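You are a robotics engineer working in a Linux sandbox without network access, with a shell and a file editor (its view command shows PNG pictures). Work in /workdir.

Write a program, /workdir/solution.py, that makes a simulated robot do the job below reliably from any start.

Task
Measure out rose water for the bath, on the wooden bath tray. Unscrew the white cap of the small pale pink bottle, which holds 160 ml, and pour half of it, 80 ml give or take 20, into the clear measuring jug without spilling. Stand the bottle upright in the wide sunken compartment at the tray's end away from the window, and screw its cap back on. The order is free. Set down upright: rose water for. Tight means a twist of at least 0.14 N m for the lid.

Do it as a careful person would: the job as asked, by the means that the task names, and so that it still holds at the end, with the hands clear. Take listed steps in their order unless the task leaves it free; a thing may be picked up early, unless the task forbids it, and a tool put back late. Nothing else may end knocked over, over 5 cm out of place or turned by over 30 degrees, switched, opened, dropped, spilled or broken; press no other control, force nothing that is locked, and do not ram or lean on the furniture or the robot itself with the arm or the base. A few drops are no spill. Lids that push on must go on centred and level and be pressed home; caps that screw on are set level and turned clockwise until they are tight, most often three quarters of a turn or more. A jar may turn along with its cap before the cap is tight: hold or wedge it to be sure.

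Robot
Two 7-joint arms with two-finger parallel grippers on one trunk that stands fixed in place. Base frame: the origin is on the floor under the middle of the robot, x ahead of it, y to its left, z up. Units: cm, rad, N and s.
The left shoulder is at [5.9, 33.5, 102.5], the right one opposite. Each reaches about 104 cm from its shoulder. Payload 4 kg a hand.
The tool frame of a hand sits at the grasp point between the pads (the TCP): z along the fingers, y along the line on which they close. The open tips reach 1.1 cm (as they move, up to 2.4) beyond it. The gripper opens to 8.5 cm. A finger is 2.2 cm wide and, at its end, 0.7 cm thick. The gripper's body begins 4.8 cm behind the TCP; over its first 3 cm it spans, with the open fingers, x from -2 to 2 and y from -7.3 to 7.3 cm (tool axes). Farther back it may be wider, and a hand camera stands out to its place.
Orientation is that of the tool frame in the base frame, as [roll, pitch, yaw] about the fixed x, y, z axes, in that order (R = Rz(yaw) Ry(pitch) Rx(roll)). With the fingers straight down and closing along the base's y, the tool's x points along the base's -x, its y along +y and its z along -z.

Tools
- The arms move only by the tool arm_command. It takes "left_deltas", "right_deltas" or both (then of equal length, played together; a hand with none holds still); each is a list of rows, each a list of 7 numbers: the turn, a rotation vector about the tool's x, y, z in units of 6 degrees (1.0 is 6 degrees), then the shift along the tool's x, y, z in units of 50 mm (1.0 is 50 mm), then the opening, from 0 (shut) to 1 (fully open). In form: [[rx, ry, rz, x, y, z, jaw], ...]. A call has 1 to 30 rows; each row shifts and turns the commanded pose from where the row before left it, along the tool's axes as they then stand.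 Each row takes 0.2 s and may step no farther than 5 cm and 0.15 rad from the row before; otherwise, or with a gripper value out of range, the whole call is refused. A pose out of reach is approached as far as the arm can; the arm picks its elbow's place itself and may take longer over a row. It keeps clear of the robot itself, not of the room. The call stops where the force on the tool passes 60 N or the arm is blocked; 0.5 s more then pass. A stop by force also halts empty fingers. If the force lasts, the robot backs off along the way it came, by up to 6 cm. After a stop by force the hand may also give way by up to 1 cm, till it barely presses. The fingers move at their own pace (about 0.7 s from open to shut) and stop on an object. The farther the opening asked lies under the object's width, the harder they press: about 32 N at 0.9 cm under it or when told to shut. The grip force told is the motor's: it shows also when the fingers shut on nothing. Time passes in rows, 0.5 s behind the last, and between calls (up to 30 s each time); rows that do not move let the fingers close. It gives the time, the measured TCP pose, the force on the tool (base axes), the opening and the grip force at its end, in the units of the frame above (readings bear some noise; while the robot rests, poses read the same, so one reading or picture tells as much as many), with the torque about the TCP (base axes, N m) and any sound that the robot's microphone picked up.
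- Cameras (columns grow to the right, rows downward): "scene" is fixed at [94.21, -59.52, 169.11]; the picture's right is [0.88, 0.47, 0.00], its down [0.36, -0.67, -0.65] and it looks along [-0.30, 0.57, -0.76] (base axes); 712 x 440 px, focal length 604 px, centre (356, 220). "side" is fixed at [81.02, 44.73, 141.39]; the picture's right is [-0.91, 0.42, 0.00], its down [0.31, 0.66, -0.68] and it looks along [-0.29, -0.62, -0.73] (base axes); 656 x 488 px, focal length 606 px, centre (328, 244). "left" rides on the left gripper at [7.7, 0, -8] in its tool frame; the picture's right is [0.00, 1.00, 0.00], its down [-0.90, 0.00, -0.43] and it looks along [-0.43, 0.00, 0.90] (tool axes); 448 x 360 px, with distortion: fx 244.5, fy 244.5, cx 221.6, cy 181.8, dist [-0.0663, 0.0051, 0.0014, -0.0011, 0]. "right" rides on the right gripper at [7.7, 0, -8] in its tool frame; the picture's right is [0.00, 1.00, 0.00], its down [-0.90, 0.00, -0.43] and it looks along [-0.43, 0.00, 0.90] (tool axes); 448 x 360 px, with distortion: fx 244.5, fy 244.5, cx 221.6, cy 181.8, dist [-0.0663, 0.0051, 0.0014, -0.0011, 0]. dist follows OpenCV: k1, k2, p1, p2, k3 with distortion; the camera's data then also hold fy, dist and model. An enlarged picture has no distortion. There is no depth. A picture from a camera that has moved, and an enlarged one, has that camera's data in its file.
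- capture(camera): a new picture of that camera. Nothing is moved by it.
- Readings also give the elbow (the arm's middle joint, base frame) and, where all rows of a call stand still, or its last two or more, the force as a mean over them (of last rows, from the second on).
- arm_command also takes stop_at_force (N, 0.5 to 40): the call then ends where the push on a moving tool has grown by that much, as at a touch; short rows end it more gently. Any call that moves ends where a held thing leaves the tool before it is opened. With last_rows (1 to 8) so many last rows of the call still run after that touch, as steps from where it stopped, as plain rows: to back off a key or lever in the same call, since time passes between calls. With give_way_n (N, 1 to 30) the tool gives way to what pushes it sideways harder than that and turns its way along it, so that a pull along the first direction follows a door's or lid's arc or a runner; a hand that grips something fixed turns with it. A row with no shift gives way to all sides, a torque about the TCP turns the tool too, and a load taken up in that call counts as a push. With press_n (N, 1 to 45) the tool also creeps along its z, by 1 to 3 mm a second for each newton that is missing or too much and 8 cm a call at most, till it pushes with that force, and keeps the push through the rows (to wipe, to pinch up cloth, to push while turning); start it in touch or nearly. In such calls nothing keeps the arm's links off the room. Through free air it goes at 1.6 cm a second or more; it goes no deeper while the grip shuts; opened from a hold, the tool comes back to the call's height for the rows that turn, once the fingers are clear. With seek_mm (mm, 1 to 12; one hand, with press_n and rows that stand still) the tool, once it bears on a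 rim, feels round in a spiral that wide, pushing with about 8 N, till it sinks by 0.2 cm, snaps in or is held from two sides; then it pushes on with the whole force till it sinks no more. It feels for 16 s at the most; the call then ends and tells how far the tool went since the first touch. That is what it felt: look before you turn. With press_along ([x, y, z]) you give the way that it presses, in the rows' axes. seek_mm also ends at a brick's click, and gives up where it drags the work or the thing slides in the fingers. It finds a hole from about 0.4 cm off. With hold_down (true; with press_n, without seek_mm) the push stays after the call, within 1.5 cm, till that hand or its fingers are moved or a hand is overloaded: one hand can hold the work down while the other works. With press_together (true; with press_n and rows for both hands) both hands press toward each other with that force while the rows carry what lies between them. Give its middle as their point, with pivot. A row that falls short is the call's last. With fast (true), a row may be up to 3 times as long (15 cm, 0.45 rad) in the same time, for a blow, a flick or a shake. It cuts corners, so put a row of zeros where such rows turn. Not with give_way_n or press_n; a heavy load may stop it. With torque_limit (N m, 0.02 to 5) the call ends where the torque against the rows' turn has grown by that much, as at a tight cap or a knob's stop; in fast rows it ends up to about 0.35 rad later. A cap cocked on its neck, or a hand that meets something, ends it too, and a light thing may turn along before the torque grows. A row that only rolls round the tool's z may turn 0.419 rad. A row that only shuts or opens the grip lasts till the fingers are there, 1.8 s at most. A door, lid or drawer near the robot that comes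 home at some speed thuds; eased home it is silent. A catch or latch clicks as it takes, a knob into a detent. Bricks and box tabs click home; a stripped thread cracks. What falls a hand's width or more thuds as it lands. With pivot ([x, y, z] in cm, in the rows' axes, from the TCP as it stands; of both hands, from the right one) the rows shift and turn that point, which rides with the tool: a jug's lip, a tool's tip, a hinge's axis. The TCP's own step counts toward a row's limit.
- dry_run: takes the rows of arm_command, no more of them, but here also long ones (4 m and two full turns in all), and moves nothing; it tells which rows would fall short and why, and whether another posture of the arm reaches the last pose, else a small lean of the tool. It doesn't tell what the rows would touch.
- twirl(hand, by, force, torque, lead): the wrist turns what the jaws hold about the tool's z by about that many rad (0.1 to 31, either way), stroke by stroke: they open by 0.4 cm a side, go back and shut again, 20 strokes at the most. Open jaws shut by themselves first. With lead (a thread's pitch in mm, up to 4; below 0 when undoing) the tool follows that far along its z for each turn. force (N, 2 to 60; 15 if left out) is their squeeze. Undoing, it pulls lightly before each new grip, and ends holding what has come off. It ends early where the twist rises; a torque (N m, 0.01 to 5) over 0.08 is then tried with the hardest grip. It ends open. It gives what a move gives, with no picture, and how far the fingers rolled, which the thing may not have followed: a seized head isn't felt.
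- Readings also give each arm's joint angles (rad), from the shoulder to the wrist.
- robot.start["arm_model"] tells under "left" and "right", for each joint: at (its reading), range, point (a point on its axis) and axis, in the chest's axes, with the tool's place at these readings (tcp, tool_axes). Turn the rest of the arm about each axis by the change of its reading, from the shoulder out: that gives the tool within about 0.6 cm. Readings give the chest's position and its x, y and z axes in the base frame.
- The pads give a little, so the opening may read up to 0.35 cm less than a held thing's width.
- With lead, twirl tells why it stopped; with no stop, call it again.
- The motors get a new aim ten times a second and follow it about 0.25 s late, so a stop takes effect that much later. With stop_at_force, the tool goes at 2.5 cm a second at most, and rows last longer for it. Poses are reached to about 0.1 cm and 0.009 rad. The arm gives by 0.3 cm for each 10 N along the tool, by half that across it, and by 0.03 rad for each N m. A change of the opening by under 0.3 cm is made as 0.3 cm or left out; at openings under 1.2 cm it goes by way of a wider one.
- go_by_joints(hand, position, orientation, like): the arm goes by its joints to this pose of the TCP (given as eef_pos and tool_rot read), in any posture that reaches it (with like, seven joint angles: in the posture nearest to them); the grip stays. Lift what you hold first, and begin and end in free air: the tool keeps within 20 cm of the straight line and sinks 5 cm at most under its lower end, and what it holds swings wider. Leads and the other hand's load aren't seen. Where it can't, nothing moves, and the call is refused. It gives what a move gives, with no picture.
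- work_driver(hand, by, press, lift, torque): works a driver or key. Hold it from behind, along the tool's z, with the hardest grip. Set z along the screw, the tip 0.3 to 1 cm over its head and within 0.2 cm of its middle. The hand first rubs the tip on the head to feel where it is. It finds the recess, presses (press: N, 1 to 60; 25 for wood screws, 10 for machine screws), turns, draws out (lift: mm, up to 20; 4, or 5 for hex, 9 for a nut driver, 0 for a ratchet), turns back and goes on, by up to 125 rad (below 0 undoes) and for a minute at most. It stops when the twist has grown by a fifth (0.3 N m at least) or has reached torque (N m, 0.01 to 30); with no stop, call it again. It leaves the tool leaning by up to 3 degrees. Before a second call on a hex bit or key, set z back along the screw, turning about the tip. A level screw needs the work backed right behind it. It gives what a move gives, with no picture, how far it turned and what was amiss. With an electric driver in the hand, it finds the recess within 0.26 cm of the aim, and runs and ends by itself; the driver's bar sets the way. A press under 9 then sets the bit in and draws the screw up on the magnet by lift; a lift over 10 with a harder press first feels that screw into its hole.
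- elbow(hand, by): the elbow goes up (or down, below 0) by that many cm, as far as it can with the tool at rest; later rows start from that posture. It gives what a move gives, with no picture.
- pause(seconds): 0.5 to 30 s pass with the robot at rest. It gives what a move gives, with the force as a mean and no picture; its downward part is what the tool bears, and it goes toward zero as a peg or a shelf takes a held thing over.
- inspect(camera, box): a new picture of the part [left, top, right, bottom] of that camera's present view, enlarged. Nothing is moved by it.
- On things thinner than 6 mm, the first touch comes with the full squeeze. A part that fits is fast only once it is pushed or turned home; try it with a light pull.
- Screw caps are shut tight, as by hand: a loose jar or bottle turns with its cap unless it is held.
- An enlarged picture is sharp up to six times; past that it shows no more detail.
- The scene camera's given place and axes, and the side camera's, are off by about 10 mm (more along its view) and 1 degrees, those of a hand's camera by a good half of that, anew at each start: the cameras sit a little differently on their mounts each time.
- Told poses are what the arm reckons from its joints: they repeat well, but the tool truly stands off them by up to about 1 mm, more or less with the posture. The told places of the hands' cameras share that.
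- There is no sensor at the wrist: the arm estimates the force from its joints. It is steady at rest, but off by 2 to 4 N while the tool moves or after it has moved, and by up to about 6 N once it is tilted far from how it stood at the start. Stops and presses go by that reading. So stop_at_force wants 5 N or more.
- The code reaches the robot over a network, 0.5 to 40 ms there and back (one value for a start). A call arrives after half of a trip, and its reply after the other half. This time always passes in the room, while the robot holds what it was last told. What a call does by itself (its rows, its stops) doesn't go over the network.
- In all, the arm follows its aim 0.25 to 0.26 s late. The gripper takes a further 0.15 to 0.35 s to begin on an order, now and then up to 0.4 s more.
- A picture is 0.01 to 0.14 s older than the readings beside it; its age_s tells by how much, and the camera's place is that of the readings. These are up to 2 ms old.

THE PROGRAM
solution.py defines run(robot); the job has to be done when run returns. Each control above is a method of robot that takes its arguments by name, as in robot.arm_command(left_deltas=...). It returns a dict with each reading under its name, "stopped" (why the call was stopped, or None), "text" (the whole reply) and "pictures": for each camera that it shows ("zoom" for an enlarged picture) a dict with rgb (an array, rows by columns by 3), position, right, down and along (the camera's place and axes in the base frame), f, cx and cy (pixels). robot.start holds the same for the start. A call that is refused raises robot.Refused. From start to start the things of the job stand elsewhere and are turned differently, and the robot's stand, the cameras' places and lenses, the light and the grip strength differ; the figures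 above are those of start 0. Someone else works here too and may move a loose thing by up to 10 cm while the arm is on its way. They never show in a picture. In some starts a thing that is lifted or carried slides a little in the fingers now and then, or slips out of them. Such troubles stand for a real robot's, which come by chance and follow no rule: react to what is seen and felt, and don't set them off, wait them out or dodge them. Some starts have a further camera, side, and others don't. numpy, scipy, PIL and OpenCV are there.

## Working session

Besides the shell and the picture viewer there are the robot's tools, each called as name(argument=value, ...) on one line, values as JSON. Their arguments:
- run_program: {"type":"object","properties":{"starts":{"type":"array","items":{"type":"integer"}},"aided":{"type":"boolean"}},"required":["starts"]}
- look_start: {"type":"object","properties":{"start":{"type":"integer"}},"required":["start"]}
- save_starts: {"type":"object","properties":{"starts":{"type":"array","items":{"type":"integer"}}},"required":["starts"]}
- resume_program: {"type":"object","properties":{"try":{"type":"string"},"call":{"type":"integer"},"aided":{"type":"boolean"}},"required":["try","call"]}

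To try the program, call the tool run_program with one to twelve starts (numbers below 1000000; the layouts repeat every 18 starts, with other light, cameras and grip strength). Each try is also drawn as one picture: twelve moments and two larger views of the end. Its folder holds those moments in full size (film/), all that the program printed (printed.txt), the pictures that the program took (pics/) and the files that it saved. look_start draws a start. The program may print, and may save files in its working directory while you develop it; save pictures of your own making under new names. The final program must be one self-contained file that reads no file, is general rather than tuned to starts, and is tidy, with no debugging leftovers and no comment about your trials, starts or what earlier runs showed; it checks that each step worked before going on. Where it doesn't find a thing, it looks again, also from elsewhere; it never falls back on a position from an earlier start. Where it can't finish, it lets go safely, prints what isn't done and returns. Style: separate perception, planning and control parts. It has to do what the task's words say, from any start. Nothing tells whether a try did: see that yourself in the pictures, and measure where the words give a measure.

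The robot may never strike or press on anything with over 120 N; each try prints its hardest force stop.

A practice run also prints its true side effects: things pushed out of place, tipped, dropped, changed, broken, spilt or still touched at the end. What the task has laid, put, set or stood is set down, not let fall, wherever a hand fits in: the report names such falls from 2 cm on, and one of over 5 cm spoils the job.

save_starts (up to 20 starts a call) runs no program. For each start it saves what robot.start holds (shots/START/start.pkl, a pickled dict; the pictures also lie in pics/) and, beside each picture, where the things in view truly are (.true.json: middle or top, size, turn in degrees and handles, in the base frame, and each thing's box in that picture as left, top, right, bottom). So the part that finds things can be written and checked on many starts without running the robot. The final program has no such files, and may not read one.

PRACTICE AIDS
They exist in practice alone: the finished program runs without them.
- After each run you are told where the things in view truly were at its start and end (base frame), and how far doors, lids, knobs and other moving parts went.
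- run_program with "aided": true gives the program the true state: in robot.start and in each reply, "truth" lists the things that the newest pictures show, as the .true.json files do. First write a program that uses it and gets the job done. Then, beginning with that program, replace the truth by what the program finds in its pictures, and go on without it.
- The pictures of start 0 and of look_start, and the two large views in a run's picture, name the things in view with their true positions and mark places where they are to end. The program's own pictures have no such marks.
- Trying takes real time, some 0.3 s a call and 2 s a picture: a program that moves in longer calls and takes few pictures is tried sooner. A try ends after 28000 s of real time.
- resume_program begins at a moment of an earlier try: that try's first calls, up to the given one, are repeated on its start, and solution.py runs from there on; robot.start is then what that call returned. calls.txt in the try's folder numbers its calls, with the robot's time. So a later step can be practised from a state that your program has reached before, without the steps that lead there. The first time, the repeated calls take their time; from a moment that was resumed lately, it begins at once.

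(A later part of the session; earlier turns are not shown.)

```bash
cd /workdir && sed -n 412,990p dev/sol.py
```

```text
# Planning
# ======================================================================================================


class ArmModel:
    """The kinematics of one arm, used to choose postures and to keep within reach."""

    def __init__(self, start, side):
        model = start["arm_model"][side]
        chest_axes, chest = np.array(start["chest axes"]).T, np.array(start["chest position"])
        self.rest, self.ranges = np.array(model["at"]), np.array(model["range"])
        self.points = np.array(model["point"]) @ chest_axes.T + chest
        self.pivots = unit(np.array(model["axis"]) @ chest_axes.T)
        self.tcp = chest_axes @ np.array(model["tcp"]) + chest
        self.tool_axes = chest_axes @ np.array(model["tool_axes"]).T
        self.shoulder, elbow, wrist = self.points[[1, 3, 5]]
        self.span = np.linalg.norm(elbow - self.shoulder) + np.linalg.norm(wrist - elbow)
        self.hand_length = np.linalg.norm(self.tcp - wrist)

    def forward(self, joints):
        """The tool's position and axes, and each joint's point and axis."""
        axes, shift, points, pivots = np.eye(3), np.zeros(3), [], []
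        for point, pivot, angle in zip(self.points, self.pivots, joints - self.rest):
            points.append(axes @ point + shift)
            pivots.append(axes @ pivot)
            axes = axes @ turn(pivot * angle)
            shift = points[-1] - axes @ point
        return axes @ self.tcp + shift, axes @ self.tool_axes, np.array(points), np.array(pivots)

    def posture(self, position, axes, seed):
        """Joint angles for a pose, near the seed and with the elbow high in front of the shoulder."""
        elbow = self.shoulder + [24, 0, 38]
        joints = np.array(seed, float)
        for _ in range(120):
            tcp, tool_axes, points, pivots = self.forward(joints)
            error = np.append((position - tcp) / 30, Rotation.from_matrix(axes @ tool_axes.T).as_rotvec())
            jacobian = np.vstack([np.cross(pivots, tcp - points).T / 30, pivots.T])
            lifting = np.append(np.cross(pivots[:3], points[3] - points[:3]) @ (elbow - points[3]) / 900, np.zeros(4))
            change = jacobian.T @ np.linalg.solve(jacobian @ jacobian.T + 1e-4 * np.eye(6), error)
            change += 0.3 * (lifting - np.linalg.pinv(jacobian) @ jacobian @ lifting)
            joints = np.clip(joints + change / max(1, 5 * np.abs(change).max()), *self.ranges.T)
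        return joints

    def slack(self, position, fingers):
        """How much farther the wrist could reach with the TCP here and the fingers pointing that way."""
        return self.span - np.linalg.norm(position - self.hand_length * fingers - self.shoulder)


def side_axes(azimuth, pitch=GRIP_PITCH):
    """Tool axes with the fingers along the azimuth, dipped by the pitch, and the camera on top."""
    fingers = np.cos(pitch) * heading(azimuth) - np.sin(pitch) * UP
    closing = heading(azimuth - np.pi / 2)
    return np.column_stack([np.cross(closing, fingers), closing, fingers])


def down_axes(azimuth):
    """Tool axes with the fingers straight down and the camera toward the azimuth."""
    return side_axes(azimuth, np.pi / 2)


def tipping(direction, angle):
    """The turn that tips an upright thing toward a level direction."""
    return turn(angle * np.cross(UP, direction))


def aimed(axes, target, distance):
    """The pose with these axes from which the hand's camera looks at the target."""
    return target - axes @ (distance * CAMERA_SIGHT + CAMERA_PLACE), axes


def survey_poses(tray):
    """Views of the tray's near end for the right hand, from well-spread sides, ending low and level."""
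    camera_dip = np.arctan2(-CAMERA_SIGHT[0], CAMERA_SIGHT[2])
    return [aimed(side_axes(tray.yaw + np.radians(azimuth), np.radians(dip) - camera_dip), tray.point(9, -2, 3), far)
            for azimuth, dip, far in ((0, 88, 40), (70, 80, 38), (45, 62, 38), (5, 58, 36), (28, 45, 35))]


def jug_watch_pose(jug, azimuth):
    """Where the left hand waits with the cap: clear of the pour, its camera on the jug."""
    axes = tipping(heading(azimuth), -np.radians(30)) @ down_axes(azimuth + np.pi)
    return aimed(axes, jug + (JUG_HEIGHT + 8) * UP, 33)


def jug_clearance(places, azimuths, opening, jug):
    """The gap between the jug and the bottle with the right hand round it, for each place and azimuth."""
    pad = opening / 2
    flank = np.array([(1.6, pad + 0.8), (-1, pad + 1.3), (-3, pad + 2.4), (-5, 7.3), (-8, 7.3), (-14, 4.5)])
    hand = np.vstack([flank, flank * [1, -1]])
    to_jug = (jug - places)[..., :2]
    ahead = to_jug[..., 0] * np.cos(azimuths) + to_jug[..., 1] * np.sin(azimuths)
    aside = to_jug[..., 1] * np.cos(azimuths) - to_jug[..., 0] * np.sin(azimuths)
    to_hand = np.hypot(ahead[..., None] - hand[:, 0], aside[..., None] - hand[:, 1]).min(-1)
    return np.minimum(to_hand, np.hypot(ahead, aside) - BOTTLE_RADIUS) - JUG_RADIUS


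def grasp_azimuth(foot, jug):
    """The way to come at the bottle: clear of the jug, and else as near to the working azimuth as can be."""
    def cost(azimuth):
        run_in = foot - np.arange(0, 13)[:, None] * heading(azimuth)
        return 2 * abs(azimuth - WORK_AZIMUTH) - min(jug_clearance(run_in, azimuth, BODY_OPENING, jug).min(), 1.5)

    return min(np.radians(np.arange(5, 51, 5)), key=cost)


def carry_route(start, azimuth, end, tray, jug):
    """Places and azimuths that take the bottle round the jug; None where there is no room beside it."""
    share = np.linspace(0, 1, 9)
    azimuths = np.append(np.full(len(share), azimuth), azimuth + share * (WORK_AZIMUTH - azimuth))

    def through(corner):
        return np.vstack([start + share[:, None] * (corner - start), corner + share[:, None] * (end - corner)])

    def clearance(places):
        return jug_clearance(places, azimuths, 2 * BOTTLE_RADIUS, jug)

    def cost(places):
        length = np.linalg.norm(np.diff(places, axis=0), axis=1).sum()
        return length + 5 * (np.maximum(3 - clearance(places), 0) ** 2).sum()

    corners = [tray.point(along, across) for along in range(-2, 13, 2) for across in range(-8, 9, 2)]
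    places = min((through(corner) for corner in corners), key=cost)
    return list(zip(places, azimuths)) if clearance(places).min() > 0 else None


def standing_spot(tray, jug, left_arm):
    """A place in the compartment that the left hand reaches, and the turn by which the bottle must lean for it."""
    def plan(across):
        spot = tray.point(-0.2, across)
        inward = unit(flat(left_arm.shoulder - spot))
        for angle in np.radians(np.arange(0, 8.1, 0.5)):
            lean = tipping(inward, angle)
            if left_arm.slack(spot + lean[:, 2] * (CAP_HEIGHT + 4), -lean[:, 2]) > 1.3:
                break
        crowding = max(2 - jug_clearance(spot, WORK_AZIMUTH, BODY_OPENING, jug), 0)
        return np.degrees(angle) + 0.05 * abs(across) + 10 * crowding, spot, lean

    return min(map(plan, np.linspace(-5, 5, 11)), key=lambda choice: choice[0])[1:]


def liquid_below(tilt, surface):
    """The ml inside the tilted bottle that lie under a level plane `surface` cm above the middle of its foot."""
    heights = spaced(BORE_HEIGHTS[0], LIP_HEIGHT, 290)
    radii = np.interp(heights, BORE_HEIGHTS, BORE_RADII)
    chord = np.clip((surface - heights * np.cos(tilt)) / (radii * max(np.sin(tilt), 1e-6)), -1, 1)
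    areas = radii ** 2 * (np.pi - np.arccos(chord) + chord * np.sqrt(1 - chord ** 2))
    return areas.sum() * (heights[1] - heights[0])


def pour_tilt(keep):
    """The tilt at which the stream dies down with `keep` ml left, standing a little above the lip."""
    tilts = np.radians(np.arange(100, 55, -0.25))
    kept = [liquid_below(tilt, LIP_HEIGHT * np.cos(tilt) - BORE_RADII[-1] * np.sin(tilt) + 0.3) for tilt in tilts]
    return np.interp(keep, kept, tilts)


def pour_pose(jug, tilt, held_foot, held_axis):
    """The right hand's pose at one tilt of the pour; the bottle's foot and axis are given in the tool's axes."""
    azimuth = np.radians(20)
    toward = heading(azimuth + np.pi / 2)
    upright = side_axes(azimuth, np.arctan2(-held_axis[2], held_axis[0]))
    lip = held_foot + LIP_HEIGHT * held_axis + BORE_RADII[-1] * toward @ upright
    back = np.interp(np.degrees(tilt), [0, 40, 60], [8, 4, 1.8])
    above = np.interp(np.degrees(tilt), [0, 40, 60, 75, 90], [16.3, 11, 7, 4.5, 3])
    axes = tipping(toward, tilt) @ upright
    return jug - back * toward + (JUG_HEIGHT + above) * UP - axes @ lip, axes


# ======================================================================================================
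# Control
# ======================================================================================================


class Hand:
    """One arm with its gripper and camera."""

    def __init__(self, robot, side):
        self.robot, self.side = robot, side
        self.model = ArmModel(robot.start, side)
        self.opening = FULL_OPENING
        self.mount = np.zeros(6)
        self.note(robot.start)

    def note(self, reply):
        self.position = np.array(reply[self.side + "_eef_pos"], float)
        self.axes = Rotation.from_euler("xyz", reply[self.side + "_tool_rot"]).as_matrix()
        self.width = reply[self.side + "_width"]
        self.joints = reply[self.side + "_joint angles"]
        return reply

    def holds(self, widths):
        return self.opening == 0 and widths[0] < self.width < widths[1]

    def follow(self, poses, **options):
        """Passes through the poses, one in each row. Returns why it was stopped, or None."""
        for first in range(0, len(poses), 30):
            position, axes, rows = self.position, self.axes, []
            for next_position, next_axes in poses[first:first + 30]:
                twist = Rotation.from_matrix(axes.T @ next_axes).as_rotvec() / np.radians(6)
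                shift = (next_position - position) @ axes / 5
                rows.append([float(value) for value in (*twist, *shift, self.opening / FULL_OPENING)])
                position, axes = next_position, next_axes
            reply = self.note(self.robot.arm_command(**{self.side + "_deltas": rows}, **options))
            if reply["stopped"]:
                return reply["stopped"]
        return None

    def travel(self, corners, step=2.0, **options):
        """Goes along straight lines from pose to pose. Returns why it was stopped, or None."""
        poses = [(self.position, self.axes)]
        for position, axes in corners:
            start, start_axes = poses[-1]
            twist = Rotation.from_matrix(start_axes.T @ axes).as_rotvec()
            count = int(np.ceil(max(np.linalg.norm(position - start) / step, np.linalg.norm(twist) / 0.12, 1)))
            poses += [(start + share * (position - start), start_axes @ turn(share * twist))
                      for share in np.arange(1, count + 1) / count]
        return self.follow(poses[1:], **options)

    def move(self, position, axes=None, step=2.0):
        """Goes straight to a pose through free air."""
        stopped = self.travel([(position, self.axes if axes is None else axes)], step)
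        if stopped or np.linalg.norm(self.position - position) > 1.0:
            raise Unfinished(f"the {self.side} hand did not get where it was sent ({stopped or 'out of reach'})")

    def swing(self, position, axes, seed):
        """Goes to a pose by the joints, in a posture like the seed with the elbow high."""
        like = self.model.posture(position, axes, seed)
        orientation = Rotation.from_matrix(axes).as_euler("xyz")
        reply = self.note(self.robot.go_by_joints(hand=self.side, position=position.tolist(),
                                                  orientation=orientation.tolist(), like=like.tolist()))
        if reply["stopped"]:
            raise Unfinished(f"the {self.side} arm was stopped on its way ({reply['stopped']})")

    def feel_toward(self, position):
        """Creeps toward a position; True if it touched something on the way."""
        return self.travel([(position, self.axes)], step=0.2, stop_at_force=6) is not None

    def grip(self, opening):
        self.opening = opening
        self.follow([(self.position, self.axes)])

    def twirl(self, **options):
        """Turns what the fingers hold; returns what the robot tells of it."""
        reply = self.note(self.robot.twirl(hand=self.side, **options))
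        self.opening = 0 if self.width < CAP_WIDTHS[1] else CAP_OPENING
        return reply["text"]

    def look(self):
        self.last_view = View(self.robot.capture(camera=self.side)["pictures"][self.side], self.mount)
        return self.last_view

    def zoom(self, point, half_height):
        """An enlarged picture of what lies round a point; it is framed on the picture just taken."""
        view = self.last_view
        size = np.array(view.rgb.shape[1::-1], float)
        half = min(half_height * view.focal[0] / np.linalg.norm(point - view.position), size[1] / 2) * size / size[1]
        middle = np.clip(view.project(point), half, size - half)
        box = [int(value) for value in (*(middle - half), *(middle + half))]
        return View(self.robot.inspect(camera=self.side, box=box)["pictures"]["zoom"], self.mount)

    def find(self, outline, expected, reach, exactly=False):
        """Looks for a small thing near where it is expected; returns its place, or None."""
        found = find_close_by(self.look(), outline, expected, reach)
        if found is not None and exactly:
            distance = np.linalg.norm(found - self.last_view.position)
            found = find_close_by(self.zoom(found, 3.0), outline, found, [0.25, 0.35, 0.08 * distance])
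        return found


# ======================================================================================================
# The job
# ======================================================================================================


class Job:
    """The steps of the job, and what is known of the things on the tray."""

    def __init__(self, robot):
        self.robot = robot
        self.left, self.right = Hand(robot, "left"), Hand(robot, "right")
        self.tray = self.jug = self.spot = self.lean = None
        self.foot = None
        self.held_foot = self.held_axis = None
        self.closed = True
        self.ring_at_opening = self.cap_pose = self.cap_joints = self.cap_seat = None
        self.first_ml = None
        self.undone = ["pouring the rose water", "standing the bottle in the compartment"]

    def do(self):
        self.survey()
        self.take_bottle()
        self.first_ml = self.read_amount()
        self.spot, self.lean = standing_spot(self.tray, self.jug, self.left.model)
        self.stand_at_spot()
        self.unscrew_cap()
        self.measure_out()
        self.screw_cap_on()
        self.let_go()

    # Finding the things

    def survey(self):
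        """Finds the tray, and calibrates the right camera on the way."""
        pictures = self.robot.start["pictures"]
        views = [View(pictures["right"])]
        rough = find_tray_afar(views + [View(pictures["left"])]) or self.look_round_for_tray()
        views += self.survey_views(rough)
        self.right.mount = calibrate_mount(views)
        self.tray = find_tray(views[1:5], rough)
        if self.tray is None:
            self.tray = find_tray(views[1:5], find_tray_afar(views[1:5]) or rough)
        if self.tray is None:
            raise Unfinished("the tray's end compartment was not found")
        self.find_things(views[1:])

    def look_round_for_tray(self):
        for across in (-10, 5, -22):
            self.swing_right(*aimed(side_axes(0, np.radians(60)), np.array([68.0, across, 58]), 50))
            rough = find_tray_afar([self.right.look()])
            if rough:
                return rough
        raise Unfinished("the bath tray was not found")

    def swing_right(self, position, axes):
        self.right.swing(position, axes, [0.2, 1.0, -0.1, 1.5, 0.0, -0.9 - 1.2 * axes[2, 2], 0.1])

    def survey_views(self, tray):
        views = []
        for pose in survey_poses(tray):
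            self.swing_right(*pose)
            views.append(self.right.look())
        return views

    def find_things(self, views=None):
        """Finds the jug and the closed bottle; what isn't in these views is looked for in new ones."""
        for _ in range(3):
            views = views or self.survey_views(self.tray)
            self.jug = find_jug(views[:4], self.tray)
            self.foot = find_closed_bottle(views[:3], self.tray)
            if self.jug is not None and self.foot is not None:
                return
            views = None
        raise Unfinished(f"the {'jug' if self.jug is None else 'bottle'} was not found")

    def sight_bottle(self, expected, reach, exactly=False):
        """The bottle's foot as the right camera sees it now, going by its cap or its neck ring; or None."""
        outline, height = (CAP, CAP_HEIGHT) if self.closed else (RING, RING_HEIGHT)
        found = self.right.find(outline, expected + height * UP, reach, exactly)
        return None if found is None else found - height * UP

    def read_amount(self):
        """The ml in the bottle, which stands upright in the right hand; None if the level can't be seen."""
        self.right.look()
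        level = find_level(self.right.zoom(self.foot + 8 * UP, 5.0), self.foot)
        return None if level is None else liquid_below(0, level)

    # Holding and carrying the bottle

    def take_bottle(self):
        """Closes the right hand round the standing bottle, looking for it anew at each stage of the way in."""
        for _ in range(4):
            axes = side_axes(grasp_azimuth(self.foot, self.jug))
            self.right.opening = BODY_OPENING
            if all(self.close_in(axes, short) for short in (13, 6, 0)) and self.close_on_bottle():
                return
            self.back_off()
            if not self.closed:
                continue
            self.find_things()
        raise Unfinished("the bottle could not be gripped")

    def close_in(self, axes, short):
        self.right.move(self.foot + GRIP_HEIGHT * UP - short * axes[:, 2], axes)
        found = self.sight_bottle(self.foot, [1.5, 1.5, 2.0], exactly=short > 10)
        if found is not None:
            self.foot = found
        return found is not None

    def close_on_bottle(self):
        """Shuts the fingers on the bottle that stands between them, and notes how it sits."""
        self.right.move(self.foot + GRIP_HEIGHT * UP, step=1.0)
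        self.right.grip(0)
        found = self.sight_bottle(self.foot, [0.6, 0.8, 1.0], exactly=True)
        if found is None or not self.right.holds(BODY_WIDTHS):
            return False
        self.foot = found
        self.held_foot = (found - self.right.position) @ self.right.axes
        self.held_axis = UP @ self.right.axes
        return True

    def back_off(self):
        self.right.grip(BODY_OPENING)
        self.right.move(self.right.position - 13 * self.right.axes[:, 2])

    def still_held(self):
        """Checks by camera how the bottle sits in the fingers; False if it has slid far or is gone."""
        expected = self.right.position + self.right.axes @ self.held_foot
        found = self.sight_bottle(expected, [0.6, 1.2, 1.5]) if self.right.holds(BODY_WIDTHS) else None
        if found is None:
            self.foot = self.sight_bottle(expected - 2.5 * UP, [1.5, 3.5, 4.0])
            if self.foot is None:
                self.foot = flat(expected) + self.tray.floor_under(expected) * UP
            return False
        self.foot = found
        self.held_foot = (found - self.right.position) @ self.right.axes
        return abs((found - self.right.position)[2] + GRIP_HEIGHT) < 1.2

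    def set_down(self):
        """Lowers the bottle till it bears, lets it settle upright and grips it afresh."""
        floor = self.tray.floor_under(self.foot)
        if self.right.holds(BODY_WIDTHS):
            landed = self.right.position - (self.foot[2] - floor) * UP
            if self.foot[2] - floor > 1.0:
                self.right.travel([(landed + 0.8 * UP, self.right.axes)], step=1.2)
            if self.right.holds(BODY_WIDTHS):
                self.right.feel_toward(landed - 0.6 * UP)
        self.right.grip(BODY_OPENING)
        self.robot.pause(seconds=1.0)
        standing = flat(self.foot) + floor * UP
        found = self.sight_bottle(standing, [1.5, 1.5, 2.5])
        self.foot = standing if found is None else found
        if found is None or abs((found - self.right.position) @ self.right.axes[:, 1]) > 1.2 or not self.close_on_bottle():
            self.back_off()
            self.take_bottle()

    def lift(self, height):
        """Raises the bottle's foot to a height; True if it has come along."""
        self.right.travel([(self.right.position + (height - self.foot[2]) * UP, self.right.axes)], step=1.0)
        return self.still_held()

    def carry_to_spot(self):
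        """Carries the bottle just above the tray, round the jug, to above its spot."""
        azimuth = np.arctan2(self.right.axes[1, 2], self.right.axes[0, 2])
        route = carry_route(self.foot, azimuth, self.spot, self.tray, self.jug)
        height = self.tray.centre[2] + BOARD_HEIGHT + (2.0 if route else JUG_HEIGHT + 1.5)
        if self.lift(height):
            corners = []
            for place, way in route or [(self.spot, WORK_AZIMUTH)]:
                axes = turn((way - azimuth) * UP) @ self.right.axes
                corners.append((flat(place) + height * UP - axes @ self.held_foot, axes))
            self.right.travel(corners)
            self.still_held()

    def stand_at_spot(self):
        """Stands the bottle at its spot in the compartment; the right hand keeps hold of it."""
        for _ in range(5):
            if self.tray.sunken_at(self.foot) and np.linalg.norm(self.foot - self.spot) < 1.2:
                return
            self.carry_to_spot()
            self.set_down()
        raise Unfinished("the bottle could not be stood in the compartment")

    def lean_bottle(self, lean):
        """Tips the standing bottle from upright by a small turn, on the edge of its foot."""
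        axes = lean @ side_axes(WORK_AZIMUTH, np.arctan2(-self.held_axis[2], self.held_axis[0]))
        foot = self.foot + BOTTLE_RADIUS * np.linalg.norm(lean[:2, 2]) * UP
        self.right.move(foot - axes @ self.held_foot, axes)

    def held_point(self, height):
        return self.right.position + self.right.axes @ (self.held_foot + height * self.held_axis)

    # The cap

    def centre_on_cap(self):
        """The cap's top as the left hand finds it. Two views half a turn apart cancel its camera's error."""
        axis, top = self.lean[:, 2], self.held_point(CAP_HEIGHT)
        axes = self.lean @ down_axes(WORK_AZIMUTH + np.pi)
        self.left.opening = CAP_OPENING + 1
        self.left.move(top + 12 * axis - 3 * unit(flat(top - self.left.model.shoulder)), axes, step=3.0)
        sightings = []
        for roll in (0, -np.pi / 2, -np.pi):
            self.left.move(top + 4 * axis, axes @ turn(roll * UP))
            found = None if roll == -np.pi / 2 else self.left.find(CAP, top, [1.6, 2.0, 2.5], exactly=True)
            if found is not None:
                eye = self.left.last_view.position
                sightings.append(eye + (found - eye) * ((top - eye) @ axis) / ((found - eye) @ axis))
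        if len(sightings) == 2 and np.linalg.norm(np.mean(sightings, 0) - top) < 0.8:
            return np.mean(sightings, 0)
        return top

    def unscrew_cap(self):
        self.lean_bottle(self.lean)
        axis = self.lean[:, 2]
        self.cap_seat = self.right.find(CAP, self.held_point(CAP_HEIGHT), [0.5, 0.5, 1.0], exactly=True)
        self.left.move(self.centre_on_cap() + 0.5 * axis, step=1.0)
        self.left.grip(0)
        if not self.left.holds(CAP_WIDTHS):
            raise Unfinished("the left hand did not get hold of the cap")
        self.undone.append("screwing the cap on tight")
        self.twirl_off()
        self.cap_pose = self.left.position, self.left.axes
        self.left.move(self.left.position + 5 * axis, step=1.0)
        self.closed = False
        self.ring_at_opening = self.right.find(RING, self.held_point(RING_HEIGHT), [0.6, 0.8, 1.0], exactly=True)
        if self.ring_at_opening is None or not self.left.holds(CAP_WIDTHS):
            raise Unfinished("the cap did not come away in the left hand")
        self.left.move(self.cap_waypoint())
        self.cap_joints = self.left.joints
        self.lean_bottle(np.eye(3))

    def twirl_off(self):
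        for _ in range(4):
            if "come off" in self.left.twirl(by=-7.0, force=30, lead=-3, torque=1.5):
                return
        raise Unfinished("the cap would not unscrew")

    def cap_waypoint(self):
        """A point above and beside the bottle, by which the left hand leaves and returns with the cap."""
        position = self.cap_pose[0]
        return position + 15 * UP + np.array([-7.0, 11.0, 0.0])

    def screw_cap_on(self):
        axis = self.lean[:, 2]
        self.lean_bottle(self.lean)
        self.left.swing(self.cap_waypoint(), self.cap_pose[1], self.cap_joints)
        ring = self.right.find(RING, self.held_point(RING_HEIGHT), [0.6, 0.8, 1.0], exactly=True)
        if ring is None or not self.left.holds(CAP_WIDTHS):
            raise Unfinished("the bottle's neck was not seen" if ring is None else "the cap has left the hand")
        seat = self.cap_pose[0] + ring - self.ring_at_opening
        self.left.move(seat + 5 * axis, self.cap_pose[1])
        self.left.move(seat + 2.2 * axis, self.cap_pose[1], step=1.0)
        self.left.feel_toward(seat - 1.0 * axis)
        for _ in range(3):
            if "torque asked for" in self.left.twirl(by=7.0, force=20, lead=3, torque=CAP_TORQUE):
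                break
        self.left.grip(CAP_OPENING)
        self.left.move(self.left.position + 5 * axis, step=1.0)
        self.closed = True
        top = self.right.find(CAP, self.held_point(CAP_HEIGHT), [0.5, 1.5, 1.0], exactly=True)
        print("seat", top - self.cap_seat - (ring - self.ring_at_opening))
        self.left.move(self.cap_waypoint())
        self.lean_bottle(np.eye(3))

    # The pour

    def watch_jug(self):
        """Checks with the left camera that the jug still stands where it was found."""
        found = find_jug([self.left.look()], self.tray)
        print("watch", None if found is None else found - self.jug)

    def measure_out(self):
        self.left.swing(*jug_watch_pose(self.jug, np.radians(-65)), [-0.1, 1.0, -0.5, 1.0, 0.5, 1.3, -2.3])
        self.pour(pour_tilt(80))
        self.stand_at_spot()
        self.read_amount()

    def pour(self, tilt):
        def poses(tilts):
            return [pour_pose(self.jug, value, self.held_foot, self.held_axis) for value in tilts]

        while not self.lift(self.jug[2] + JUG_HEIGHT + 1.5):
            self.set_down()
        above_spot = self.right.position, self.right.axes
        self.right.travel(poses([0]))
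        self.watch_jug()
        self.still_held()
        steep = np.radians(60)
        self.right.follow(poses(np.linspace(0, steep, 16)[1:]) + poses(np.linspace(steep, tilt, 16)[1:]))
        self.right.follow(poses([tilt] * 25))
        self.left.look()
        self.right.follow(poses(np.linspace(tilt, 0, 25)[1:]))
        self.right.travel([above_spot])
        self.still_held()
        self.set_down()

    # The end

    def let_go(self):
        self.back_off()
        print(self.sight_bottle(self.foot, [1.5, 1.5, 2.0], exactly=True))
        self.right.move(self.right.position + 10 * UP)


def run(robot):
    job = Job(robot)
    try:
        job.do()
    except (Unfinished, robot.Refused) as trouble:
        print("Not done:", trouble)
```

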